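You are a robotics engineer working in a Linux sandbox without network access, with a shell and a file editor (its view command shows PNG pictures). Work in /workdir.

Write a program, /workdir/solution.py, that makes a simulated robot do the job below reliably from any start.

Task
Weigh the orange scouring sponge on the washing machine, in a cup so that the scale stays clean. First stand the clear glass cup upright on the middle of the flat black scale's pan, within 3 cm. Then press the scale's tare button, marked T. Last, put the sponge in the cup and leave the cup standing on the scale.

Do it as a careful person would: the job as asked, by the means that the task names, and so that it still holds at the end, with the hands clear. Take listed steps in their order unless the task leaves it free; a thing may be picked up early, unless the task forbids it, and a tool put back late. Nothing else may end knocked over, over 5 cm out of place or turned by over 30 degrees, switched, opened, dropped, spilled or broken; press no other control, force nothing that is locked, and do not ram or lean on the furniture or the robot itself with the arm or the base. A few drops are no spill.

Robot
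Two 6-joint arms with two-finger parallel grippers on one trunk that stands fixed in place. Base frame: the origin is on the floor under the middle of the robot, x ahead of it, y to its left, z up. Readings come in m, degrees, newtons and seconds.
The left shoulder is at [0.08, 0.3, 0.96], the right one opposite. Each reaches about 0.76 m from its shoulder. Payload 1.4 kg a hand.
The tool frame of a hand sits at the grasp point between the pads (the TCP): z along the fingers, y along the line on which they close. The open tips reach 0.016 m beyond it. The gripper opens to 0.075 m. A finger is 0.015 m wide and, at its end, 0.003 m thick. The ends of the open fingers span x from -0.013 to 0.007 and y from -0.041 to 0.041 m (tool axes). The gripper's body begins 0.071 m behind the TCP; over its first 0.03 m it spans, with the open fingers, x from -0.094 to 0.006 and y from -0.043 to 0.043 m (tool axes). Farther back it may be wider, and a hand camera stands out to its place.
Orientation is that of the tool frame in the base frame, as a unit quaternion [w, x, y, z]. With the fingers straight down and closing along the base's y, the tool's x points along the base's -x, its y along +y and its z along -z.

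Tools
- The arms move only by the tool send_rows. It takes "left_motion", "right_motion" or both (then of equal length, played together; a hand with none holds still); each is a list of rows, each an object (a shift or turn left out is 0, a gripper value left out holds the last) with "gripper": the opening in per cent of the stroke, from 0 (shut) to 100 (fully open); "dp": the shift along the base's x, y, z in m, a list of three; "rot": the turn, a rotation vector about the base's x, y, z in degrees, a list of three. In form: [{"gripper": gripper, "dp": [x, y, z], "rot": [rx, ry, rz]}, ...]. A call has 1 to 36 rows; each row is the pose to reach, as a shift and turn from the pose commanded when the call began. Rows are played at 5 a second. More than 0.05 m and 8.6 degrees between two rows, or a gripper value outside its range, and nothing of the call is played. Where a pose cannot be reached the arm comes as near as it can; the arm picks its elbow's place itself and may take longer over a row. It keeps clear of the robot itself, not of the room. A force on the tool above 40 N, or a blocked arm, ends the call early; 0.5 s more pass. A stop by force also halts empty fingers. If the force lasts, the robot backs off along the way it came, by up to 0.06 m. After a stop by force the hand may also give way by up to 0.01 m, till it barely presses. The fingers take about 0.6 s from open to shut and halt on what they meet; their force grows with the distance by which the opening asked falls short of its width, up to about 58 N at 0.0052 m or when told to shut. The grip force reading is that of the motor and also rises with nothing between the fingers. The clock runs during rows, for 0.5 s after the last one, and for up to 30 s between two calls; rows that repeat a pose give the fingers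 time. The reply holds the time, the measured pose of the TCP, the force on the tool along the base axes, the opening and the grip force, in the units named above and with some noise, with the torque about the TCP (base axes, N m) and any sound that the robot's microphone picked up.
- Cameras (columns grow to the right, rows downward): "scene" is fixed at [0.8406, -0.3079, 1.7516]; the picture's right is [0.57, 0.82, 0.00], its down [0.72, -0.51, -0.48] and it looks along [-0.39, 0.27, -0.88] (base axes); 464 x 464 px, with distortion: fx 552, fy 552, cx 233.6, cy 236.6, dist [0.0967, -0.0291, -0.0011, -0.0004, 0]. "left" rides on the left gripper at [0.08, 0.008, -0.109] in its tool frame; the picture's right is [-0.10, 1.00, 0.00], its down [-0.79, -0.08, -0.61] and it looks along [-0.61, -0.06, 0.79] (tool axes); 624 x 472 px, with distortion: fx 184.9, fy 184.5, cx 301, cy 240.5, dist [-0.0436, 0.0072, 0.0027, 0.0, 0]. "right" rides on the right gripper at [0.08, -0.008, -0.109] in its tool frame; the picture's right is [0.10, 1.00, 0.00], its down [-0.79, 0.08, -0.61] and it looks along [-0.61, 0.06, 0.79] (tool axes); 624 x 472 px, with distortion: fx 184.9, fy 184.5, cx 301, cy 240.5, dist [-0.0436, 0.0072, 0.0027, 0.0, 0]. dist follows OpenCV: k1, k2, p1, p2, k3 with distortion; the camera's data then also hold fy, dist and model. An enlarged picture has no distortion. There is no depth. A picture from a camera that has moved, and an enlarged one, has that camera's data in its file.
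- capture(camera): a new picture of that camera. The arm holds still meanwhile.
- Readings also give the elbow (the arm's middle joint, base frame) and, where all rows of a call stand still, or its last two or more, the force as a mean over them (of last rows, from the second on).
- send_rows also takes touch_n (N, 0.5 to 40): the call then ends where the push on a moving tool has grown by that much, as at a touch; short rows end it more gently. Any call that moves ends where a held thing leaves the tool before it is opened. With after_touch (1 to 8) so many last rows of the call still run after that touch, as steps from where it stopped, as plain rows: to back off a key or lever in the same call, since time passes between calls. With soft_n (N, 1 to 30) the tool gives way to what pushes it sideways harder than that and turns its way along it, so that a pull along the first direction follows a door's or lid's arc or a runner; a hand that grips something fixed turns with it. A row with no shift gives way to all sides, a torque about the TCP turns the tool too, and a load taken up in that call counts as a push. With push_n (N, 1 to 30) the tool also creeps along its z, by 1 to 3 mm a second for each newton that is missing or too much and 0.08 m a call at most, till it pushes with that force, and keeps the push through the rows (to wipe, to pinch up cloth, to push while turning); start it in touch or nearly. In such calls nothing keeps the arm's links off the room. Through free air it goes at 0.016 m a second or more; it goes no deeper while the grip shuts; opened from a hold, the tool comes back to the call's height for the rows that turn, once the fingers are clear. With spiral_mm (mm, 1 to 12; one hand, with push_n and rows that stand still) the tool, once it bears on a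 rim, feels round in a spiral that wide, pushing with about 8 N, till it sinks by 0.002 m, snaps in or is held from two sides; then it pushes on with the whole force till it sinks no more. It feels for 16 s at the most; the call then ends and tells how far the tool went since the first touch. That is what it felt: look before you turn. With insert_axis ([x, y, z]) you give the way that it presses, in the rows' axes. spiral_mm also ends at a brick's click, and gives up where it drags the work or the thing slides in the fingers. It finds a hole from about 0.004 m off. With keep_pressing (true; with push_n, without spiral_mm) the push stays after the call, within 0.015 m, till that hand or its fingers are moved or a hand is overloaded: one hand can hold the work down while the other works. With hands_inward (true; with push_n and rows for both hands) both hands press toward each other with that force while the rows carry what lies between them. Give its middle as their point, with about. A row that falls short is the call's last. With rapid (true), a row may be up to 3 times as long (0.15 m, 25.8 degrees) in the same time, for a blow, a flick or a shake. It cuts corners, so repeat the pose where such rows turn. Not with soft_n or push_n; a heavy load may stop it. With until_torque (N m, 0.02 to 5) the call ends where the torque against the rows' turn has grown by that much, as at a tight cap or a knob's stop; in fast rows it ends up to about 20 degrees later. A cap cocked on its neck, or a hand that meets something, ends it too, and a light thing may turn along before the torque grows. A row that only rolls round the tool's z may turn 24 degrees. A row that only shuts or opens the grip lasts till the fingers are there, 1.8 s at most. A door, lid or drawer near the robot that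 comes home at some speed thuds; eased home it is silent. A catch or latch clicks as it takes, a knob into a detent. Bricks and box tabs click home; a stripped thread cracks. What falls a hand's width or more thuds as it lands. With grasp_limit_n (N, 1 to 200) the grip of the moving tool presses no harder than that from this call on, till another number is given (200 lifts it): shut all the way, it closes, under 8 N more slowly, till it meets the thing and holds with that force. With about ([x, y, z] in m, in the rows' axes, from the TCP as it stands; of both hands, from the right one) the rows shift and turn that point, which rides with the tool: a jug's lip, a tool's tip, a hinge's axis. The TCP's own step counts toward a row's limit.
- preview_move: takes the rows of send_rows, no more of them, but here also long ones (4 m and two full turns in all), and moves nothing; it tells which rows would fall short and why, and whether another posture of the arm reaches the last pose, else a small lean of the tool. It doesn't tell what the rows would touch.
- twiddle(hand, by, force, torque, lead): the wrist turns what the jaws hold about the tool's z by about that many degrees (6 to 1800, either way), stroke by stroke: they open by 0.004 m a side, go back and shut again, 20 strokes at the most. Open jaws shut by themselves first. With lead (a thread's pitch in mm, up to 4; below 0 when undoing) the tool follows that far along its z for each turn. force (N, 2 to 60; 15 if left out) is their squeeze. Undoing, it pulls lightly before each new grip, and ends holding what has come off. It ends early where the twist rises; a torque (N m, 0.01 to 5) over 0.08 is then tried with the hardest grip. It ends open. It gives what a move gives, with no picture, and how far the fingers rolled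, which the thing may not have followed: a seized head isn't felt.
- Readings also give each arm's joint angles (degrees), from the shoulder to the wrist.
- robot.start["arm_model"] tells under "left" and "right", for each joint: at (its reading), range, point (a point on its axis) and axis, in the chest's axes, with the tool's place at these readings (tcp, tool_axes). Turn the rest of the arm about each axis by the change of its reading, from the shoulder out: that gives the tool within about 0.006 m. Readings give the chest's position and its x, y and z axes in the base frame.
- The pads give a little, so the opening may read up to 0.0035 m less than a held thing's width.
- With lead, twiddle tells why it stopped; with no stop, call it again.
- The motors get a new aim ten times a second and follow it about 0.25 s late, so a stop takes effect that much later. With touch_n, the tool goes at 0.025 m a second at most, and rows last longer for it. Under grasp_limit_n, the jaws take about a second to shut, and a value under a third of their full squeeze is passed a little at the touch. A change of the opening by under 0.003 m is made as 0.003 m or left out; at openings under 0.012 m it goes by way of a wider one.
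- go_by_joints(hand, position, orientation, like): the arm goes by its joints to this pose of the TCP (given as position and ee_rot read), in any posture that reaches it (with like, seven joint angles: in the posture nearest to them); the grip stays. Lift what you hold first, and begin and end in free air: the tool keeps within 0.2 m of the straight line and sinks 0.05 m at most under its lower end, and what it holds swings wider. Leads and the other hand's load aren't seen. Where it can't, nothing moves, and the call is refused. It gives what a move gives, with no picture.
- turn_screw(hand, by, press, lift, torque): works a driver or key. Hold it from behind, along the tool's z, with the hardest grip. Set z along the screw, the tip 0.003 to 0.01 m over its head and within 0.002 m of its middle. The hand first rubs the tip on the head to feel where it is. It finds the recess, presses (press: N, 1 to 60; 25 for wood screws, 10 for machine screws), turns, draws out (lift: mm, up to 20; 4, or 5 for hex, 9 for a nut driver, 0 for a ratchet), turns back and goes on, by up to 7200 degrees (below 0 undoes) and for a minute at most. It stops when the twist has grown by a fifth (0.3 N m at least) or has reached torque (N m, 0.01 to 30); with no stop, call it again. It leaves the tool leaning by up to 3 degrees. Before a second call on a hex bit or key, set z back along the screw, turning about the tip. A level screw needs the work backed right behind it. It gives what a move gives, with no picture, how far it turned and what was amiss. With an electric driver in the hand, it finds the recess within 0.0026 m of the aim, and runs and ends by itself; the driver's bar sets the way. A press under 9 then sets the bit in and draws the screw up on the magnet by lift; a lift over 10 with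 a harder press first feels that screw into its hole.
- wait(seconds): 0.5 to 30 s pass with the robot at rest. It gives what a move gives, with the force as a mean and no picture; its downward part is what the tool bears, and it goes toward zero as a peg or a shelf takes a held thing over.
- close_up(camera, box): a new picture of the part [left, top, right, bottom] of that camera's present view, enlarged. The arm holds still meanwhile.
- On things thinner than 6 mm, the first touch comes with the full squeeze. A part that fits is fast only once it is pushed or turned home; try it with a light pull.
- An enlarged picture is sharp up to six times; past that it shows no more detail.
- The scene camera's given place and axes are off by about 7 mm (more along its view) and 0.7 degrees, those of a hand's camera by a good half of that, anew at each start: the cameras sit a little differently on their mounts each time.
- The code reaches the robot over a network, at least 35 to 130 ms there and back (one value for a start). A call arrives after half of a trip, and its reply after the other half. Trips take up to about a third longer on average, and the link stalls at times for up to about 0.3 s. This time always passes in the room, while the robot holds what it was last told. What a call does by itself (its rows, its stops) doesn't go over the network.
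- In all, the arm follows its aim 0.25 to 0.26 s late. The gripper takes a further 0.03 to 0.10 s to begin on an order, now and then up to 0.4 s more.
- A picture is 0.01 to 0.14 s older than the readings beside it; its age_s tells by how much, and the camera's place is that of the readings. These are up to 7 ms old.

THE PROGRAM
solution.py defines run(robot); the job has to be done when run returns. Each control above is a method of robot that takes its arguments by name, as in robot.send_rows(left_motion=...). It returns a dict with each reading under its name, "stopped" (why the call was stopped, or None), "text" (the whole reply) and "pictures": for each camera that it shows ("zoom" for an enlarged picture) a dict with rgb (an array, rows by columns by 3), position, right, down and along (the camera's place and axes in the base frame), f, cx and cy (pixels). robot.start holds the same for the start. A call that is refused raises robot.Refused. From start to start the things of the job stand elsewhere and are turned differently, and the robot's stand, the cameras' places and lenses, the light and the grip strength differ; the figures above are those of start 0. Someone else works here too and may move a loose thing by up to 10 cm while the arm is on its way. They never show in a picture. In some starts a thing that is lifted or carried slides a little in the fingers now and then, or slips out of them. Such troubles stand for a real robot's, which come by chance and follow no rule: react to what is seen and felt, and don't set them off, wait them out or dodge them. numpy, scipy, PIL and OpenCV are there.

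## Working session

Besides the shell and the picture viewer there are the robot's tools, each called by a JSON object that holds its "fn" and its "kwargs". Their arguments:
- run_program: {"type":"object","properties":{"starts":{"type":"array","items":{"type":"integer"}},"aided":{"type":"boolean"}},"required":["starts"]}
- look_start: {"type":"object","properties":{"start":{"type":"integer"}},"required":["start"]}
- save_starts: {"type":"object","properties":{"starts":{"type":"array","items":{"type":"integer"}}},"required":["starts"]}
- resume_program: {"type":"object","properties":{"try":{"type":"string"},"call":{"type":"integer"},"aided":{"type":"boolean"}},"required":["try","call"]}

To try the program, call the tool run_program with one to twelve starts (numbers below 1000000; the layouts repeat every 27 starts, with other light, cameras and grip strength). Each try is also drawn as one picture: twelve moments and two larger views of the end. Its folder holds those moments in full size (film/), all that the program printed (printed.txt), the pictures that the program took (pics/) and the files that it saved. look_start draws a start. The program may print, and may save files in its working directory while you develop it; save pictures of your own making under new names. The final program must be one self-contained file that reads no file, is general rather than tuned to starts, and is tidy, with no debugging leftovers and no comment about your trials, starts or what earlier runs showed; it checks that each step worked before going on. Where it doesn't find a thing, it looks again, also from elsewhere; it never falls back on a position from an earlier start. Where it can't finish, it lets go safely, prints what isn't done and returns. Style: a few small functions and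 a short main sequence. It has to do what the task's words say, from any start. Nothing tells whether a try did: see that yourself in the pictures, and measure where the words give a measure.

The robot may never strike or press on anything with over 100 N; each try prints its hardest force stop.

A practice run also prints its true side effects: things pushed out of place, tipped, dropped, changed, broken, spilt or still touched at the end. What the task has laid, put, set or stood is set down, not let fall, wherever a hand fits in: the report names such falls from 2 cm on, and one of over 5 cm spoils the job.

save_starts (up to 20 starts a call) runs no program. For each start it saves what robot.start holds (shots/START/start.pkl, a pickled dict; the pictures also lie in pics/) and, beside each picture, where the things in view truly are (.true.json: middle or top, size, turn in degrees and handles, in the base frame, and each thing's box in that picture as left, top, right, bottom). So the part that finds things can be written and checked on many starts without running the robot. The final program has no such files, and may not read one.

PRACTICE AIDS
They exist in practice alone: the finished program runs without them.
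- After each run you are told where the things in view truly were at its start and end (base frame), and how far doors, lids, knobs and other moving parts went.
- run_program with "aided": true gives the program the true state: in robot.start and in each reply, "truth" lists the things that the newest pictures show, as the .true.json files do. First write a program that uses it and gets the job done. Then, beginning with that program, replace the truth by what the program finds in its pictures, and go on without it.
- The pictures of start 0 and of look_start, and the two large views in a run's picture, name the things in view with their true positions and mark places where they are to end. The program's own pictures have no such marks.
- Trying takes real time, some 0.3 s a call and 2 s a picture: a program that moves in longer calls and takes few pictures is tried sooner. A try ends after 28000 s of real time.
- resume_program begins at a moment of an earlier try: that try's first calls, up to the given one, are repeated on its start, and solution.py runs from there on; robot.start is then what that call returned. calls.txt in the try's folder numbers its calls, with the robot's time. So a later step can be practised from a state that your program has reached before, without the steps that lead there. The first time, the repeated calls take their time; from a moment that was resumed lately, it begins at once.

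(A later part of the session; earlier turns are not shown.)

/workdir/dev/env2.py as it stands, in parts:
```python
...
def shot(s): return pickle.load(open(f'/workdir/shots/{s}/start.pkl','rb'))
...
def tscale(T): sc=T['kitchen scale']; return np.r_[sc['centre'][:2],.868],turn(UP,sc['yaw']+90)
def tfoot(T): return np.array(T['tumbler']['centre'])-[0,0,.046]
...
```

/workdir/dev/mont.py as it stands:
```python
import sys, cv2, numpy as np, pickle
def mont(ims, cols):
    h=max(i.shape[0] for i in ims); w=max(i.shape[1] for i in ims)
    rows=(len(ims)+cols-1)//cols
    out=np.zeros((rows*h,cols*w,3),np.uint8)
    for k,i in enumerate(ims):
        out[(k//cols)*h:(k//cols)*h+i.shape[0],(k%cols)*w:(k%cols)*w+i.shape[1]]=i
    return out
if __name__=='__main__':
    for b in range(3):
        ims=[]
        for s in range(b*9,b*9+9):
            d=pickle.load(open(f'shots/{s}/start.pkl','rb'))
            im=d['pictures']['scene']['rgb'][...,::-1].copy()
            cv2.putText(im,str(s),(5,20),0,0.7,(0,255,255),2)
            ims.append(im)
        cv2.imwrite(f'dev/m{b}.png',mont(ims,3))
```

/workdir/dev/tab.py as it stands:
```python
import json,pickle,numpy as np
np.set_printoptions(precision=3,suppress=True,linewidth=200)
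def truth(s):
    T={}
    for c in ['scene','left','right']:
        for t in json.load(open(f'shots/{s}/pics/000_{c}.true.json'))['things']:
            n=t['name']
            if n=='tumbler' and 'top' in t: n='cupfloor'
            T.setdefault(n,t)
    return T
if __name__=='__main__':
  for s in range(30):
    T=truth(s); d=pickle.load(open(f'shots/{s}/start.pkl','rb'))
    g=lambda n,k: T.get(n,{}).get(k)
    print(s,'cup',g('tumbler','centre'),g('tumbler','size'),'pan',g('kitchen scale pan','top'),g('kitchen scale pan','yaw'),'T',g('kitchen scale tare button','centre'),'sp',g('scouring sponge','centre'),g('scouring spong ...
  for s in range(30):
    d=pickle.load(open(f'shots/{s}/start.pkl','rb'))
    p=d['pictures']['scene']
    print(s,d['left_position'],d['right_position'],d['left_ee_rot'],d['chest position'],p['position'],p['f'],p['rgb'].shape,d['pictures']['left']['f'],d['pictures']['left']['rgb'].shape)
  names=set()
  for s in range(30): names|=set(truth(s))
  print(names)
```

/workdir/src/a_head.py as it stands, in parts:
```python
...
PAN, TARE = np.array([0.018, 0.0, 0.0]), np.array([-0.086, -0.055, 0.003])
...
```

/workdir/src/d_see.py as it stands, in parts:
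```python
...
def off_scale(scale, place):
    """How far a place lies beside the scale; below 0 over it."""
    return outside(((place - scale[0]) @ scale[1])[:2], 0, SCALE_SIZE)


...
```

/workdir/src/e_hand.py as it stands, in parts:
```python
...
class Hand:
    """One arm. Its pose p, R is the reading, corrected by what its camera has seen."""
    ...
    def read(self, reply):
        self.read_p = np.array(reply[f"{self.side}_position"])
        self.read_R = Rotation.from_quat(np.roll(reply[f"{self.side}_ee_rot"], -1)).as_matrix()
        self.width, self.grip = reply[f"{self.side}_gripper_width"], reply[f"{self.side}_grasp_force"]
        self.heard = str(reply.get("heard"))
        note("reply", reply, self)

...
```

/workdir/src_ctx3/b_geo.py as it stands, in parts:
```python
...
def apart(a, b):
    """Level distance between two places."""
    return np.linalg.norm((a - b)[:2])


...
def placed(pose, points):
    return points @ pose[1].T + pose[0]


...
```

```bash
cd /workdir && cat src/f_task.py src/note.py
```

```text
# ---- Poses

def tool_axes(heading, pitch):
    """Fingers down, then tipped up toward `heading` by `pitch`."""
    return turn(UP, heading) @ turn([0, 1, 0], 180 - pitch)


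def first_reached(hand, poses, choices, room=5):
    """The first choice for which the arm reaches all of poses(choice), or None."""
    return next((choice for choice in choices if hand.reaches(poses(choice), room)), None)


def pinch_pose(edge, heading, pitch, depth):
    """Fingers reaching `depth` below a point on a thing's top edge, with what they cover centred on it."""
    R, slope = tool_axes(heading, pitch), np.radians(pitch)
    return edge + ahead(heading, (depth * np.tan(slope) - 0.014 * np.cos(slope)) / 2, 0, -depth) - R @ TIP, R


def raised(hand, pose, height):
    """The pose higher up and a little nearer to the shoulder."""
    return pose[0] + ahead(hand.bearing(pose[0]), -0.25 * height, 0, height), pose[1]


def lowest(R):
    """The least height of the TCP at which the hand's camera clears the scale."""
    return TOP + SCALE_HEIGHT + 0.018 - (R @ CAMERA)[2]


def hover(hand, place, back=0.03):
    """Brings the hand well above the things, to where its camera looks down at a place."""
    heading = hand.bearing(place)

    def pose(choice):
        return np.r_[place[:2], TOP + 0.18] - ahead(heading, back + choice[0]), tool_axes(heading, choice[1])
    choices = [(more, pitch) for more in np.arange(0, 0.5, 0.01) for pitch in range(20, 46, 2)]
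    hand.move(*pose(first_reached(hand, lambda choice: [pose(choice)], choices, 7) or choices[0]))


def park(hand):
    hand.move(hand.chain.base + [0.2, 0, 0.05], tool_axes(0, 15))


# ---- Finding the things

def survey(robot, hands):
    """Finds the scale and brings the nearer hand's camera into line with it."""
    for back, side in ((0.12, 0.0), (0.16, 0.05), (0.09, -0.04)):
        scale = spot_scale(Scene(robot), np.array([0.6, 0.0]), 0.55)
        for hand in hands:
            scale = scale or spot_scale(hand, hand.p + [0.3, 0, 0], 0.35)
        if scale is None:
            for hand in hands:
                hand.move(hand.chain.base + [0.2, side, 0.03 + back], tool_axes(0, 30))
            continue
        hand = min(hands, key=lambda hand: apart(hand.chain.base, scale[0]))
        hover(hand, scale[0] + [0, side, 0], back)
        if hand.measure_mount() and hand.locate(scale):
            return hand, scale
        park(hand)
    raise Unfinished("the scale was not found")


def guesses(hand, scale, spot, near):
    """Places to look for a thing: where it was, where the scene camera has it, where the hand sees it from afar."""
    yield near
    for side in (0.0, 0.1, -0.05):
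        park(hand)
        yield spot(Scene(hand.robot), scale[0], 0.33)
        hover(hand, scale[0] + [0, side, 0], 0.12)
        hand.locate(scale)
        yield spot(hand, scale[0], 0.28)


def seek_cup(hand, scale, near):
    def spot(camera, place, reach):
        return spot_cup(camera, scale, place, reach)
    for guess in guesses(hand, scale, spot, near):
        if guess is not None:
            hover(hand, guess)
            hand.locate(scale)
            cup = check_cup(hand, ground(scale, guess))
            cup = spot(hand, guess, 0.1) if cup is None else cup
            if cup is not None:
                return cup
    raise Unfinished("the glass is not to be seen standing upright")


def seek_sponge(hand, scale, near):
    def spot(camera, place, reach):
        return (spot_sponge(camera, place, reach) or [None])[0]
    for guess in guesses(hand, scale, spot, near):
        if guess is not None:
            hover(hand, guess, 0.06)
            sponge = spot_sponge(hand, guess, 0.03) or spot_sponge(hand, guess, 0.12)
            if sponge:
                return sponge
    raise Unfinished("the sponge is not to be seen where it can be taken")


# ---- The glass

def rim_pose(hand, foot, pitch):
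    heading = hand.bearing(foot)
    return pinch_pose(foot + ahead(heading, 0, -CUP_RADIUS, CUP_HEIGHT), heading, pitch, 0.018)


def recheck_cup(hand, cup, least):
    """From close by: the glass's foot, corrected sideways, or None if it is no longer there."""
    seen, side = check_cup(hand, cup, least), ahead(hand.bearing(cup), 0, 1)
    return None if seen is None or apart(seen, cup) > 0.032 else cup + side * (side @ (seen - cup))


def draw_nearer(hand, scale, cup):
    """Draws a glass that is too far for a grip on its rim toward the robot, lightly between the fingertips."""
    heading = hand.bearing(cup)

    def pose(pitch, back=0.0, up=0.0):
        R = tool_axes(heading, pitch)
        return np.r_[cup[:2], max(TOP + 0.077, lowest(R))] + ahead(heading, -0.0265 - back, 0, up), R
    pitch = first_reached(hand, lambda pitch: [pose(pitch)], range(60, 76), 3) or 76
    hand.jaws(OPEN)
    for back, up in ((0.05, 0.045), (0.025, 0.0)):
        hand.settle(*pose(pitch, back, up), within=0.003)
        seen = recheck_cup(hand, cup, 0.28)
        if seen is None:
            break
        cup = seen
    else:
        pulls = [ahead(heading + side, -0.045) for side in sorted(range(-75, 76, 5), key=abs)]
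        pull = max(pulls, key=lambda pull: min(off_scale(scale, cup + pull), CUP_FOOT + 0.02))
        hand.settle(*pose(pitch), step=0.005)
        note("drag", None, hand, pose(pitch)[0], pitch, *pull)
        hand.jaws(0.069, grasp_limit_n=3)
        hand.jaws(0.069, 2, grasp_limit_n=10)
        note("drag2", None, hand, pose(pitch)[0], pitch)
        hand.move(hand.p + pull + 0.001 * UP, pose(pitch)[1], step=0.004)
        hand.jaws(OPEN)
        cup = cup + pull
    hand.move(hand.p + ahead(heading, -0.035, 0, 0.04), hand.R)
    return cup


def carry_cup(hand, scale, cup, pan, pitch):
    """Takes the glass by its rim and stands it on the pan. Returns where it should be now."""
    hand.jaws(0.034)
    hand.settle(*raised(hand, rim_pose(hand, cup, pitch), 0.04), within=0.003)
    seen = recheck_cup(hand, cup, 0.35)
    if seen is None:
        return cup
    grip = rim_pose(hand, seen, pitch)
    hand.move(*grip, step=0.008)
    hand.jaws(0, 5, grasp_limit_n=25)
    note("rim", None, hand, grip[0], pitch)
    hand.taken_at, hand.load, p, R = grip, CUP_MASS, *rim_pose(hand, pan, pitch)
    lift = raised(hand, grip, pan[2] + 0.015 - cup[2])
    if hand.width > 0.002:
        hand.settle(*lift, step=0.012, within=0.005)
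        note("lift", None, hand, lift[0])
    if hand.width > 0.002 and hand.p[2] > lift[0][2] - 0.007:
        hand.settle(p + 0.015 * UP, R, step=0.012, within=0.004)
        note("carry", None, hand, p + 0.015 * UP)
        foot = check_cup(hand, pan + hand.p - p, 0.3)
        p = p if foot is None else hand.p + pan - foot
    else:
        p, R = np.r_[hand.p[:2], grip[0][2]], hand.R
    if hand.width > 0.002:
        hand.move(p - 0.001 * UP, R, step=0.004)
        note("down", None, hand, p)
        hand.load = 0.0
        hand.move(hand.p - 0.001 * UP, R)
        note("down", None, hand, p)
    release(hand, 0.03)
    return ground(scale, hand.p + ahead(hand.bearing(hand.p), 0.01, CUP_RADIUS))


def release(hand, width):
    hand.jaws(width)
    hand.load, hand.taken_at = 0.0, None
    hand.move(*raised(hand, (hand.p, hand.R), 0.045), step=0.012)


def stand_cup(hand, scale, cup, within):
    """Sees to it that the glass stands that near the pan's middle, and returns its foot."""
    pan = placed(scale, PAN)
    for _ in range(14):
        cup = seek_cup(hand, scale, cup)
        if apart(cup, pan) < within:
            return cup
        pitch = first_reached(hand, lambda pitch: [raised(hand, rim_pose(hand, foot, pitch), height)
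                                                   for foot in (cup, pan) for height in (0, 0.04)], range(25, 68))
        cup = carry_cup(hand, scale, cup, pan, pitch) if pitch else draw_nearer(hand, scale, cup)
    raise Unfinished("the glass does not stand on the middle of the pan")


# ---- The tare button

def press_tare(hand, scale):
    button = placed(scale, TARE)

    def pose(pitch, height):
        R = tool_axes(hand.bearing(button), pitch)
        return button + height * UP - R @ TIP, R
    pitch = first_reached(hand, lambda pitch: [pose(pitch, 0), pose(pitch, 0.12)], range(30, 56)) or 56
    hand.move(*pose(pitch, 0.12))
    hand.jaws(0, grasp_limit_n=10)
    for depth in (0.008, 0.014, 0.02, 0.026):
        hand.move(*pose(pitch, 0.06), step=0.015)
        hand.locate(scale)
        hand.settle(*pose(pitch, 0.008), step=0.015)
        hand.move(*pose(pitch, -depth), step=0.004)
        note("press", None, hand, pose(pitch, 0)[0], pitch)
        clicked = "click" in hand.heard
        if clicked:
            break
    hand.move(*pose(pitch, 0.12), step=0.015)
    if not clicked:
        raise Unfinished("the tare button did not click")


# ---- The sponge

def take_sponge(hand, sponge):
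    """Pinches the sponge across its thickness and lifts it. Returns the pitch and its near lower edge in tool axes, or None."""
    top, radial = sponge[0], hand.bearing(sponge[0])
    along = radial + (np.degrees(np.arctan2(sponge[1][1, 1], sponge[1][0, 1])) - radial + 90) % 180 - 90

    def pose(pitch, back=0.0, up=0.0):
        """At the edge of its reach the hand stands more askew, and the fingers turn the sponge as they slide in."""
        skew = np.interp(pitch, [45, 58], [20, 30])
        heading = along + np.clip(radial - along, -skew, skew)
        depth = min(0.022, pinch_pose(top, heading, pitch, 0)[0][2] - lowest(tool_axes(heading, pitch)))
        slide = depth * np.tan(np.radians(pitch)) / 2
        p, R = pinch_pose(top + ahead(heading, slide) - ahead(along, slide), heading, pitch, depth)
        return raised(hand, (p + back * (depth + 0.006) * R[:, 2] / R[2, 2], R), up)
    pitch = first_reached(hand, lambda pitch: [pose(pitch), pose(pitch, up=0.075)], range(10, 70))
    if pitch is None:
        raise Unfinished("the sponge is out of reach")
    hand.jaws(np.interp(pitch, [30, 58], [0.055, 0.06]))
    hand.move(*pose(pitch, 1, 0.075))
    hand.settle(*pose(pitch, 1, np.interp(pitch, [30, 58], [0.012, 0.07])), step=0.015, within=0.003)
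    seen = spot_sponge(hand, top, 0.015)
    if seen is None or apart(seen[0], top) > 0.02:
        hand.move(*pose(pitch, 1, 0.075))
        return None
    top = seen[0]
    hand.settle(*pose(pitch, 1), step=0.01)
    note("sentry", hand.look(block(top, 0.05, 0.04)), hand, pose(pitch, 1)[0], pitch)
    hand.move(*pose(pitch), step=0.005)
    note("sdown", hand.look(block(top, 0.05, 0.04)), hand, pose(pitch)[0], pitch, radial - along)
    note("side", Scene(hand.robot).look(block(top + [0, 0.06, 0.02], 0.07, 0.04)), None)
    hand.jaws(0.018, grasp_limit_n=200)
    lengthwise = unit(np.cross(hand.R[:, 1], UP))
    hand.taken_at, edge = pose(pitch), hand.R.T @ (top - SPONGE_LENGTH / 2 * lengthwise - SPONGE_HEIGHT * UP - hand.p)
    note("sgrip", None, hand, pose(pitch)[0])
    hand.move(*pose(pitch, up=0.075), step=0.012)
    note("slift", hand.look(block(hand.p - 0.02 * UP, 0.05, 0.05)), hand, None)
    if hand.grip > 3:
        return pitch, edge * [1, 0, 1]
    put_back(hand)


def insert_sponge(hand, cup, taken, edge):
    """Lowers the held sponge, tipped so that its near lower edge leads, till it rests in the mouth of the glass."""
    def pose(pitch, height):
        heading, tip = hand.bearing(cup), np.radians(2 * (pitch - taken))
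        R = tool_axes(heading, pitch)
        return cup + ahead(heading, -0.035 * np.cos(tip), 0, CUP_HEIGHT - 0.035 * np.sin(tip) + height) - R @ edge, R
    wanted = max(min(taken + 45, 70), taken + 20)
    pitch = first_reached(hand, lambda pitch: [pose(pitch, 0.05), pose(pitch, 0)],
                          sorted(range(taken + 10, 83), key=lambda pitch: abs(pitch - wanted)))
    if pitch is None:
        raise Unfinished("the glass is out of reach with the sponge")
    p, R = pose(pitch, 0.05)
    hand.move(np.r_[(0.75 * hand.p + 0.25 * p)[:2], max(p[2], hand.p[2]) + 0.02], hand.R, step=0.015)
    hand.settle(p, R, step=0.015, within=0.003)
    seen = check_cup(hand, cup, 0.3)
    note("held", None, hand, p, taken, pitch)
    if seen is not None:
        cup = seen
    hand.settle(*pose(pitch, 0.036), step=0.005)
    note("held", hand.look(block(cup + CUP_HEIGHT * UP, 0.06, 0.06)), hand, pose(pitch, 0.036)[0])
    hand.move(*pose(pitch, -0.008), step=0.004)
    note("into", hand.look(block(cup + CUP_HEIGHT * UP, 0.06, 0.06)), hand, pose(pitch, -0.008)[0])
    release(hand, 0.055)


def push_sponge(hand, cup):
    """With the fingertips, rolls a sponge that sticks in the mouth of the glass onto its end and pushes it down."""
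    heading = hand.bearing(cup)

    def pose(pitch, forward, up):
        return pinch_pose(cup + ahead(heading, forward, 0, CUP_HEIGHT + up), heading, pitch, 0)
    pitch = first_reached(hand, lambda pitch: [pose(pitch, 0.017, 0.07)], range(15, 65)) or 65
    hand.move(*pose(pitch, 0.017, 0.07))
    hand.jaws(0.016)
    for place in ((0.017, 0.05), (-0.005, 0.02), (-0.012, -0.016)):
        hand.move(*pose(pitch, *place), step=0.005)
        note("poke", hand.look(block(cup + CUP_HEIGHT * UP, 0.06, 0.06)), hand, pose(pitch, *place)[0], pitch)
    hand.move(*pose(pitch, -0.012, 0.04), step=0.012)


def put_sponge(hand, scale, cup, near):
    """Sees to it that the sponge is down in the glass, and returns the glass's foot."""
    for _ in range(8):
        cup = seek_cup(hand, scale, cup)
        filled, out = sponge_at_cup(hand, cup)
        if filled > 0.12 and out < 0.005:
            return cup
        if filled > 0.12:
            push_sponge(hand, cup)
        else:
            sponge = seek_sponge(hand, scale, near)
            near, grip = sponge[0], take_sponge(hand, sponge)
            if grip:
                insert_sponge(hand, cup, *grip)
    raise Unfinished("the sponge is not down in the glass")


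def put_back(hand):
    """Sets what the hand still holds down where it took it."""
    if hand.taken_at:
        hand.move(*raised(hand, hand.taken_at, max(0.0, hand.p[2] - hand.taken_at[0][2])), step=0.012)
        hand.move(*hand.taken_at, step=0.006)
        release(hand, hand.width + 0.025)


def run(robot):
    hands = [Hand(robot, side) for side in ("left", "right")]
    try:
        for hand in hands:
            park(hand)
        hand, scale = survey(robot, hands)
        cup = stand_cup(hand, scale, spot_cup(Scene(robot), scale, scale[0], 0.33), within=0.014)
        press_tare(hand, scale)
        cup = put_sponge(hand, scale, cup, None)
        stand_cup(hand, scale, cup, within=0.024)
        print("Done: the sponge is in the glass on the tared scale.")
    except (Unfinished, robot.Refused) as trouble:
        print("Not done:", trouble)
    for hand in hands:
        put_back(hand)
        park(hand)


import pickle
LOG, TRUE, LINES = [], {}, []
VERBOSE = ()
mm = lambda v: ",".join(str(int(round(1000 * a))) for a in np.atleast_1d(v))
def _truth(reply):
    for t in reply.get("truth") or []:
        if not (t["name"] == "tumbler" and "top" in t): TRUE[t["name"]] = t
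_take = take
def take(robot, camera, view, points=None):
    class Spy:
        def capture(self, **k): r = robot.capture(**k); _truth(r); return r
        def close_up(self, **k): r = robot.close_up(**k); _truth(r); return r
    return _take(Spy(), camera, view, points)
def say(*a):
    LINES.append(" ".join(map(str, a))); open("notes.txt", "w").write("\n".join(LINES) + "\n")
def note(tag, pic, cam, place=None, *vals):
    if tag == "reply":
        _truth(pic); cam.last = pic
        if hasattr(cam, "aim"):
            qa, qm = cam.chain.angles(*cam.aim), cam.chain.angles(cam.read_p, cam.read_R); cup = TRUE.get("tumbler")
            open("trace.txt", "a").write(f"{len(LINES)} t{pic.get('clock')} p {mm(cam.p)} p-aim {mm(cam.read_p - cam.aim[0])} load {mm(cam.load)} dq {np.round(qm - qa, 1)} q {np.round(qm)} J {pic[cam.side + '_joint angles']} w {mm(cam.width)}\n")
        if pic.get("stopped") or pic.get("heard"): say("   !", pic.get("clock"), str(pic.get("stopped"))[:70], pic.get("heard"), "w", mm(cam.width))
        return
    ish = isinstance(cam, Hand); out = [tag, "H" if ish else "S", *[round(float(v), 2) for v in vals]]
    cup, sp, bk = TRUE.get("tumbler"), TRUE.get("scouring sponge"), TRUE.get("soap basket")
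    if tag == "cup": out += ["at", mm(place)] + (["err", mm(place + [0, 0, 0.046] - cup["centre"]), "tilt", cup["tilt"]] if cup else [])
    elif tag == "sponge": out += ["at", mm(place)] + (["err", mm(place - [0, 0, 0.032] - sp["centre"])] if sp else [])
    elif tag == "scale": out += ["at", mm(place)]
    elif place is not None: out += ["off", mm(cam.p - place), "w", mm(cam.width), "g", cam.last[cam.side + "_grasp_force"], "F", np.round(cam.last[cam.side + "_wrist_force"]), "L", mm(cam.load)]
    if sp and cup and tag in ("held", "into", "poke", "fill"):
        A = turn(UP, cam.bearing(np.array(cup["centre"]))) if ish else np.eye(3); rim = np.array(cup["centre"]) + [0, 0, 0.046]
        out += ["| sp", mm(A.T @ (sp["centre"] - rim)), "top", mm(sp["top_z"] - rim[2]), "cup", mm(cup["centre"]), cup["tilt"]]
    if sp and bk and tag in ("sdown", "slift"):
        out += ["| sp-tcp", mm(cam.R.T @ (sp["centre"] - cam.p)), "bk", mm(bk["centre"]), bk["yaw"]]
    say(*out)
    if pic is not None:
        LOG.append(dict(tag=tag, pic={**pic, "rgb": cv2.imencode(".png", pic["rgb"])[1]}, truth=dict(TRUE), place=place, vals=vals, **(dict(p=cam.p, R=cam.R, width=cam.width) if ish else {})))
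_run = run
def run(robot):
    try: _run(robot)
    finally: pickle.dump(LOG, open("log.pkl", "wb"))
```

```bash
cd /workdir && cat dev/e13.py && ls runs | tail -20 && cat dev/reach.py && cat dev/show.py dev/env2.py
```

```text
def run(robot):
    hands = [Hand(robot, side) for side in ("left", "right")]
    for hand in hands: park(hand)
    hand, scale = survey(robot, hands)
    cup = seek_cup(hand, scale, spot_cup(Scene(robot), scale, scale[0], 0.33))
    heading = hand.bearing(cup); A = turn(UP, heading); c0 = np.array(TRUE["tumbler"]["centre"]); scene = Scene(robot)
    def now():
        hand.read(robot.wait(seconds=0.5)); return A.T @ (np.array(TRUE["tumbler"]["centre"]) - c0)
    def tc():
        d = now(); c = TRUE["tumbler"]
        return f"[{mm(d[:2])} y{c['yaw']:.0f} t{c['tilt']} w{1000*hand.width:.1f} g{hand.grip:.0f}]"
    def pose(pitch, back=0.0, up=0.0):
        R = tool_axes(heading, pitch)
        return np.r_[cup[:2], lowest(R) - 0.006] + ahead(heading, -0.025 - back, 0, up), R
    hand.jaws(OPEN)
    pitch = first_reached(hand, lambda pitch: [pose(pitch)], range(60, 76), 3) or 76
    for back, up in ((0.05, 0.045), (0.03, 0.0)):
        hand.settle(*pose(pitch, back, up), within=0.003)
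        seen = recheck_cup(hand, cup, 0.28); cup = cup if seen is None else seen
    for width, limit in TRIALS:
        out = [pitch, width, limit]
        hand.settle(*pose(pitch, 0.02), step=0.005, within=0.003)
        hand.move(*pose(pitch), step=0.003)
        out += ["tcp", mm(A.T @ (hand.p - pose(pitch)[0])), tc()]
        note("side", hand.look(block(hand.p, 0.05, 0.02)), hand); note("side", scene.look(block(cup + 0.06 * UP, 0.05, 0.04)), scene)
        hand.jaws(width, 5, grasp_limit_n=limit); out.append(tc())
        p = hand.p
        hand.move(p + ahead(heading, -0.012, 0, 0.003), pose(pitch)[1], step=0.003); out += ["pull", mm(A.T @ (hand.p - p)), tc()]
        hand.jaws(OPEN); out.append(tc())
        print(*out)
    pickle.dump(LOG, open("log.pkl", "wb"))
TRIALS = [(0.071, 3), (0.071, 3), (0.071, 8), (0.071, 3)]
014_start5
015_start13
016_start16
016_start20
017_start16
018_start16
019_start1
019_start16
019_start18
019_start20
020_start20
021_start1
021_start18
021_start3
022_start18
023_start18
023_start26
024_start17
024_start21
024_start26
exec(open('/workdir/dev/env2.py').read())
class Rb: pass
for s in range(27):
    r=Rb(); r.start=shot(s); T=truth(s); sc=tscale(T)
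    hands=[Hand(r,k) for k in ('left','right')]; hand=min(hands,key=lambda h:apart(h.chain.base,sc[0]))
    top=np.r_[T['scouring sponge']['centre'][:2],SPONGE_TOP]; yaw=T['kitchen scale']['yaw']+12; radial=hand.bearing(top)
    along=radial+(yaw-radial+90)%180-90; out=[]
    for dev in (0,20,25,30,35,40,45):
        heading=along+np.clip(radial-along,-dev,dev)
        def pose(pitch,height=0.):
            spare=pinch_pose(top,heading,pitch,0)[0][2]-lowest(tool_axes(heading,pitch))
            return raised(hand,pinch_pose(top,heading,pitch,min(.022,spare)),height)
        out.append(first_reached(hand,lambda p:[pose(p),pose(p,.075)],range(10,80)))
    pan=placed(sc,PAN)
    print(s,hand.side,'r',round(apart(top,hand.chain.base),3),'off',round(radial-along),out,'pan r',round(apart(pan,hand.chain.base),3),'cup r',round(apart(tfoot(T),hand.chain.base),3),[first_reached(hand,lambda p:[raised(hand,rim_pose(hand,f,p),h) for h in (0,.04)],range(25,80),room) for f in (tfoot(T),pan) for room in (5,10)])
print(hand.chain.links,hand.chain.wrist,hand.chain.ahead,hand.chain.base,hand.chain.low,hand.chain.high)
import sys,pickle,cv2,numpy as np
sys.path.insert(0,'/workdir/dev')
from mont import mont
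# usage: show.py tags|indices(comma) cols size RUN...
tags=sys.argv[1].split(','); S=int(sys.argv[3]); ims=[]
for run in sys.argv[4:]:
  for i,l in enumerate(pickle.load(open(f'runs/{run}/log.pkl','rb'))):
    if tags!=['all'] and l['tag'] not in tags and str(i) not in tags: continue
    rgb=l['pic']['rgb']; rgb=cv2.imdecode(rgb,1) if rgb.ndim<3 else rgb
    im=(255*(rgb[...,::-1]/255.)**0.75).astype(np.uint8)
    h,w=im.shape[:2]; k=S/max(h,w); im=cv2.resize(im,None,fx=k,fy=k,interpolation=cv2.INTER_AREA if k<1 else cv2.INTER_CUBIC)
    im=cv2.resize(im,(S,int(S*0.76))) if h!=w else np.pad(cv2.resize(im,(int(S*0.76),)*2),((0,0),(0,S-int(S*0.76)),(0,0)))
    cv2.putText(im,f"{run[9:]} {i} {l['tag']}",(4,16),0,0.5,(0,255,255),1); ims.append(im)
cv2.imwrite('dev/m.png',mont(ims,int(sys.argv[2])))
import sys,pickle,json,glob,time
sys.path.insert(0,'/workdir/dev')
from mont import mont
from tab import truth
for f in sorted(glob.glob('/workdir/src/[a-f]_*.py')): exec(open(f).read())
NOTES=[]
def note(tag,pic,cam,place=None,*vals): NOTES.append((tag,place,np.round(vals,2)))
def shot(s): return pickle.load(open(f'/workdir/shots/{s}/start.pkl','rb'))
def log(run):
    L=pickle.load(open(f'/workdir/runs/{run}/log.pkl','rb'))
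    for l in L:
        if l['pic']['rgb'].ndim<3: l['pic']['rgb']=cv2.imdecode(l['pic']['rgb'],1)
    return L
class Fixed:
    def __init__(s,pic): s.pic=pic
    def look(s,points=None): return s.pic
def tscale(T): sc=T['kitchen scale']; return np.r_[sc['centre'][:2],.868],turn(UP,sc['yaw']+90)
def tfoot(T): return np.array(T['tumbler']['centre'])-[0,0,.046]
def draw(pic,lines,sc=1,im=None,col=(0,255,0)):
    if im is None: im=cv2.resize((255*(pic['rgb'][...,::-1]/255.)**0.75).astype(np.uint8),None,fx=sc,fy=sc,interpolation=cv2.INTER_CUBIC)
    for e in np.clip((project(pic,lines)+0.5)*sc-0.5,-3000,3000): cv2.line(im,tuple(np.round(e[0]*16).astype(int)),tuple(np.round((e[0]*0.5+e[1]*0.5)*16).astype(int)),col,1,cv2.LINE_AA,4)
    return im
```

View /workdir/start0/pics/000_scene.png

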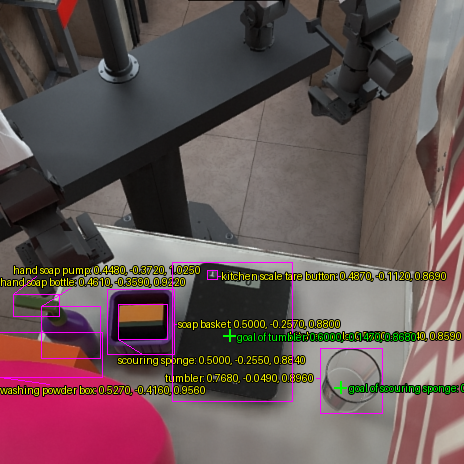

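```bash
cd /workdir && cat > dev/r2.py <<'E'
exec(open('/workdir/dev/env2.py').read())
class Rb: pass
for s in range(27):
    r=Rb(); r.start=shot(s); T=truth(s); sc=tscale(T)
    hands=[Hand(r,k) for k in ('left','right')]
    sp=np.array(T['scouring sponge']['centre']); pan=placed(sc,PAN)
    print(s, 'cup',np.round(tfoot(T)[:2],3),[round(apart(tfoot(T),h.chain.base),3) for h in hands],'pan',[round(apart(pan,h.chain.base),3) for h in hands],'sponge',[round(apart(sp,h.chain.base),3) for h in hands], 'offscale', round(off_scale(sc,tfoot(T)),3), 'base z', round(hands[0].chain.base[2],3))
E
python3 dev/r2.py; cat runs/024_start*/printed.txt
```

```text
0 cup [ 0.768 -0.049] [np.float64(0.789), np.float64(0.751)] pan [np.float64(0.701), np.float64(0.561)] sponge [np.float64(0.708), np.float64(0.442)] offscale 0.103 base z 0.96
1 cup [0.722 0.351] [np.float64(0.664), np.float64(0.928)] pan [np.float64(0.631), np.float64(0.776)] sponge [np.float64(0.683), np.float64(0.703)] offscale 0.096 base z 0.96
2 cup [0.533 0.514] [np.float64(0.519), np.float64(0.942)] pan [np.float64(0.468), np.float64(0.777)] sponge [np.float64(0.491), np.float64(0.67)] offscale 0.109 base z 0.96
3 cup [0.59  0.507] [np.float64(0.569), np.float64(0.965)] pan [np.float64(0.468), np.float64(0.777)] sponge [np.float64(0.491), np.float64(0.67)] offscale 0.102 base z 0.96
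4 cup [0.46  0.552] [np.float64(0.473), np.float64(0.941)] pan [np.float64(0.468), np.float64(0.777)] sponge [np.float64(0.491), np.float64(0.67)] offscale 0.147 base z 0.96
5 cup [0.686 0.04 ] [np.float64(0.678), np.float64(0.712)] pan [np.float64(0.701), np.float64(0.561)] sponge [np.float64(0.708), np.float64(0.442)] offscale 0.108 base z 0.96
6 cup [0.442 0.492] [np.float64(0.428), np.float64(0.879)] pan [np.float64(0.469), np.float64(0.738)] sponge [np.float64(0.506), np.float64(0.635)] offscale 0.137 base z 0.96
7 cup [0.522 0.509] [np.float64(0.507), np.float64(0.932)] pan [np.float64(0.469), np.float64(0.777)] sponge [np.float64(0.491), np.float64(0.67)] offscale 0.104 base z 0.96
8 cup [0.532 0.481] [np.float64(0.505), np.float64(0.912)] pan [np.float64(0.468), np.float64(0.777)] sponge [np.float64(0.491), np.float64(0.67)] offscale 0.076 base z 0.96
9 cup [0.701 0.006] [np.float64(0.705), np.float64(0.71)] pan [np.float64(0.701), np.float64(0.561)] sponge [np.float64(0.708), np.float64(0.442)] offscale 0.095 base z 0.96
10 cup [0.584 0.273] [np.float64(0.525), np.float64(0.776)] pan [np.float64(0.501), np.float64(0.629)] sponge [np.float64(0.576), np.float64(0.547)] offscale 0.068 base z 0.96
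11 cup [0.513 0.536] [np.float64(0.511), np.float64(0.951)] pan [np.float64(0.468), np.float64(0.777)] sponge [np.float64(0.491), np.float64(0.67)] offscale 0.131 base z 0.96
12 cup [0.6   0.469] [np.float64(0.566), np.float64(0.94)] pan [np.float64(0.469), np.float64(0.777)] sponge [np.float64(0.491), np.float64(0.67)] offscale 0.064 base z 0.96
13 cup [0.499 0.45 ] [np.float64(0.464), np.float64(0.869)] pan [np.float64(0.469), np.float64(0.738)] sponge [np.float64(0.506), np.float64(0.635)] offscale 0.095 base z 0.96
14 cup [0.623 0.391] [np.float64(0.57), np.float64(0.891)] pan [np.float64(0.632), np.float64(0.776)] sponge [np.float64(0.683), np.float64(0.703)] offscale 0.136 base z 0.96
15 cup [0.515 0.544] [np.float64(0.516), np.float64(0.959)] pan [np.float64(0.518), np.float64(0.808)] sponge [np.float64(0.539), np.float64(0.706)] offscale 0.139 base z 0.96
16 cup [0.591 0.476] [np.float64(0.559), np.float64(0.94)] pan [np.float64(0.468), np.float64(0.777)] sponge [np.float64(0.491), np.float64(0.67)] offscale 0.071 base z 0.96
17 cup [0.759 0.02 ] [np.float64(0.753), np.float64(0.769)] pan [np.float64(0.701), np.float64(0.561)] sponge [np.float64(0.708), np.float64(0.442)] offscale 0.146 base z 0.96
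18 cup [ 0.793 -0.047] [np.float64(0.811), np.float64(0.775)] pan [np.float64(0.7), np.float64(0.561)] sponge [np.float64(0.708), np.float64(0.442)] offscale 0.122 base z 0.96
19 cup [0.684 0.404] [np.float64(0.633), np.float64(0.941)] pan [np.float64(0.574), np.float64(0.77)] sponge [np.float64(0.617), np.float64(0.685)] offscale 0.099 base z 0.96
20 cup [0.687 0.018] [np.float64(0.688), np.float64(0.703)] pan [np.float64(0.701), np.float64(0.561)] sponge [np.float64(0.708), np.float64(0.442)] offscale 0.093 base z 0.96
21 cup [0.725 0.088] [np.float64(0.698), np.float64(0.77)] pan [np.float64(0.707), np.float64(0.605)] sponge [np.float64(0.704), np.float64(0.482)] offscale 0.12 base z 0.96
22 cup [0.692 0.019] [np.float64(0.692), np.float64(0.708)] pan [np.float64(0.701), np.float64(0.561)] sponge [np.float64(0.708), np.float64(0.442)] offscale 0.097 base z 0.96
23 cup [0.505 0.481] [np.float64(0.48), np.float64(0.899)] pan [np.float64(0.469), np.float64(0.738)] sponge [np.float64(0.506), np.float64(0.635)] offscale 0.126 base z 0.96
24 cup [ 0.689 -0.019] [np.float64(0.705), np.float64(0.689)] pan [np.float64(0.701), np.float64(0.561)] sponge [np.float64(0.708), np.float64(0.442)] offscale 0.068 base z 0.96
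25 cup [0.708 0.021] [np.float64(0.706), np.float64(0.723)] pan [np.float64(0.701), np.float64(0.561)] sponge [np.float64(0.708), np.float64(0.442)] offscale 0.11 base z 0.96
26 cup [ 0.78 -0.04] [np.float64(0.796), np.float64(0.766)] pan [np.float64(0.701), np.float64(0.561)] sponge [np.float64(0.708), np.float64(0.442)] offscale 0.118 base z 0.96
73 0.071 3 tcp -1,-1,6 [7,-4 y-18 t0 w75.0 g0] [7,-6 y-17 t0 w72.0 g0] pull -12,0,1 [7,-6 y-17 t0 w72.0 g0] [7,-6 y-17 t0 w75.0 g0]
73 0.071 3 tcp 0,0,7 [7,-6 y-17 t0 w75.0 g0] [8,-6 y-19 t0 w71.0 g1] pull -13,0,-1 [9,-5 y-19 t0 w71.0 g0] [9,-5 y-19 t0 w75.0 g0]
73 0.071 8 tcp 0,0,7 [9,-5 y-19 t0 w75.0 g0] [9,-5 y-19 t0 w72.0 g0] pull -13,1,-1 [9,-5 y-19 t0 w72.0 g0] [9,-5 y-19 t0 w75.0 g0]
73 0.071 3 tcp -1,0,6 [9,-5 y-19 t0 w75.0 g0] [9,-5 y-19 t0 w71.0 g0] pull -12,0,-1 [9,-5 y-19 t0 w71.0 g0] [9,-5 y-19 t0 w75.0 g0]
76 0.071 3 tcp -2,1,4 [4,2 y65 t0 w74.9 g0] [4,2 y65 t1 w74.9 g6] pull -12,0,-1 [-8,2 y66 t0 w74.5 g6] [-8,2 y66 t0 w74.9 g0]
76 0.071 3 tcp 0,1,5 [6,2 y66 t0 w74.9 g0] [5,1 y66 t0 w74.5 g7] pull -12,1,0 [-7,2 y66 t0 w74.5 g6] [-7,2 y66 t0 w74.9 g0]
76 0.071 8 tcp -1,0,6 [5,1 y66 t0 w74.9 g0] [5,1 y66 t0 w74.5 g7] pull -12,1,0 [-7,2 y66 t0 w74.5 g7] [-7,2 y66 t0 w74.9 g0]
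76 0.071 3 tcp -2,0,3 [5,2 y66 t0 w74.9 g0] [4,1 y66 t0 w74.5 g7] pull -12,0,1 [-8,1 y66 t1 w74.5 g7] [-8,1 y66 t0 w74.9 g0]
69 0.071 3 tcp -2,9,6 [2,-4 y105 t0 w75.0 g0] [2,-5 y105 t0 w72.0 g0] pull -13,-1,-2 [2,-5 y105 t0 w72.0 g0] [2,-5 y105 t0 w75.0 g0]
69 0.071 3 tcp -1,8,7 [2,-5 y105 t0 w75.0 g0] [2,-5 y105 t0 w72.0 g0] pull -13,-3,-3 [2,-5 y105 t0 w72.0 g0] [2,-5 y105 t0 w75.0 g0]
69 0.071 8 tcp -2,7,7 [2,-6 y105 t0 w75.0 g0] [3,-7 y106 t0 w70.9 g0] pull -14,-1,-3 [4,-8 y106 t0 w70.9 g0] [4,-8 y106 t0 w75.0 g0]
69 0.071 3 tcp -1,5,7 [4,-8 y106 t0 w75.0 g0] [4,-9 y107 t0 w72.0 g0] pull -12,-2,-2 [4,-9 y107 t0 w72.0 g0] [4,-9 y107 t0 w75.0 g0]
```

```bash
cd /workdir && cat runs/021_start1/notes.txt | cut -c1-210; python3 dev/show.py sentry,sdown,slift,side,held,into,poke 4 400 021_start1
```

```text
scale S 0.55 0.83 at 657,175,868
mount H 0.8 -4.26 -3.72 7.61
locate H 0.88 -6.61 6.84 -7.0 1.45 5.49 -1.37
cups S 0.49 0.39 0.36
cup S 0.69 at 720,361,845 err -2,10,-5 tilt 0
locate H 0.37 2.23 5.35 9.66 -1.35 3.64 -0.28
cup H 0.68 at 717,347,850 err -5,-4,0 tilt 0
cup H 0.69 at 717,353,848 err -5,2,-2 tilt 0
rim H 55.0 off -1,0,-3 w 7 g 48.7 F [ 7. -0.  2.] L 0
lift H off -1,0,-3 w 6 g 31.0 F [11. -1.  1.] L 250
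carry H off -2,-2,2 w 6 g 24.3 F [-3.  1. -3.] L 250
cup H 0.5 at 683,168,882 err 10,4,-7 tilt 4
down H off -2,-1,-7 w 6 g 23.3 F [ 1.  1. -1.] L 250
down H off -4,-1,-8 w 6 g 23.7 F [-10.   2.  -3.] L 0
locate H 0.56 1.71 -0.28 -3.23 0.15 -0.26 0.15
cup H 0.61 at 653,178,869 err -5,6,1 tilt 0
cup H 0.61 at 660,174,866 err 2,2,-2 tilt 0
rim H 50.0 off 1,2,-5 w 6 g 50.4 F [-1.  1.  0.] L -2
lift H off -2,0,-4 w 6 g 49.6 F [-4.  2. -4.] L 250
carry H off -1,-1,0 w 6 g 49.0 F [ 7. -2.  1.] L 278
cup H 0.43 at 677,167,882 err -1,6,3 tilt 4
down H off -1,-2,3 w 6 g 49.2 F [-14.   3.  -6.] L 278
down H off -2,-1,2 w 6 g 48.9 F [-9.  2. -3.] L 0
locate H 0.52 1.24 -0.46 -0.9 -0.03 0.04 0.07
cup H 0.61 at 667,173,871 err -5,6,3 tilt 0
locate H 0.8 4.42 -0.55 2.05 0.65 0.05 -0.68
   ! 83.4 None click w 1
press H 35.0 off 0,0,-2 w 1 g 0.1 F [-4.  2.  1.] L 28
locate H 0.56 -5.89 0.66 -1.55 -0.47 -0.07 0.72
cup H 0.6 at 668,173,871 err -4,6,3 tilt 0
fill H 0.0 0.0 | sp 41,-138,-76 top -46 cup 672,167,914 0
sponge S 1.1 0.92 at 682,28,914 err -2,5,-2
sponge H 1.78 0.86 at 684,32,918 err 0,9,2
sponge H 1.62 0.98 at 694,24,912 err 10,1,-4
sentry H 65.0 off 4,-1,8 w 60 g 0.0 F [ 7. -2.  2.] L -50
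sdown H 65.0 55.88 off 0,1,-2 w 60 g 0.1 F [-2.  0. -0.] L -50 | sp-tcp 23,-11,19 bk 695,18,880 -79.0
side S
   ! 119.8 stopped in row 1 (left hand): the held thing left the tool; the comman None w 18
sgrip H off 0,1,1 w 18 g 7.3 F [ 0. -0.  1.] L -50
slift H | sp-tcp 24,-4,26 bk 693,20,880 -78.0
cup H 0.12 at 656,185,861 err -16,18,-7 tilt 0
held H 65.0 82.0 off -1,-1,-3 w 18 g 7.5 F [-4.  0. -2.] L -1 | sp -30,2,95 top 134 cup 672,167,914 0
held H off -1,-1,-1 w 18 g 7.5 F [-2.  1. -2.] L 23 | sp -30,3,84 top 123 cup 672,167,914 0
into H off -1,-1,-6 w 18 g 7.7 F [ 1. -1. -0.] L 23 | sp -30,4,35 top 74 cup 672,167,914 0
locate H 0.52 -0.9 -2.28 1.09 0.27 0.11 -0.04
cup H 0.54 at 668,174,870 err -4,7,2 tilt 0
fill H 0.17 0.16 | sp -3,1,13 top 59 cup 672,167,914 0
poke H 57.0 off 0,0,-7 w 16 g 0.0 F [14. -2.  4.] L 0 | sp -3,1,12 top 58 cup 672,167,914 0
poke H 57.0 off 8,-2,18 w 16 g 0.1 F [-1.  0.  0.] L 0 | sp -11,2,20 top 60 cup 672,167,914 0
poke H 57.0 off 9,-3,16 w 16 g 0.0 F [ 8. -2.  3.] L 0 | sp -13,-1,-28 top 13 cup 645,175,924 28
locate H 0.53 4.43 1.26 -2.71 -0.56 0.02 -0.21
cup H 0.61 at 660,178,871 err -4,5,3 tilt 0
fill H 0.36 0.0 | sp 0,0,-38 top -3 cup 664,173,914 0
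locate H 0.5 -1.79 2.05 1.35 0.05 -0.14 0.26
cup H 0.6 at 660,179,870 err -4,6,2 tilt 0
```

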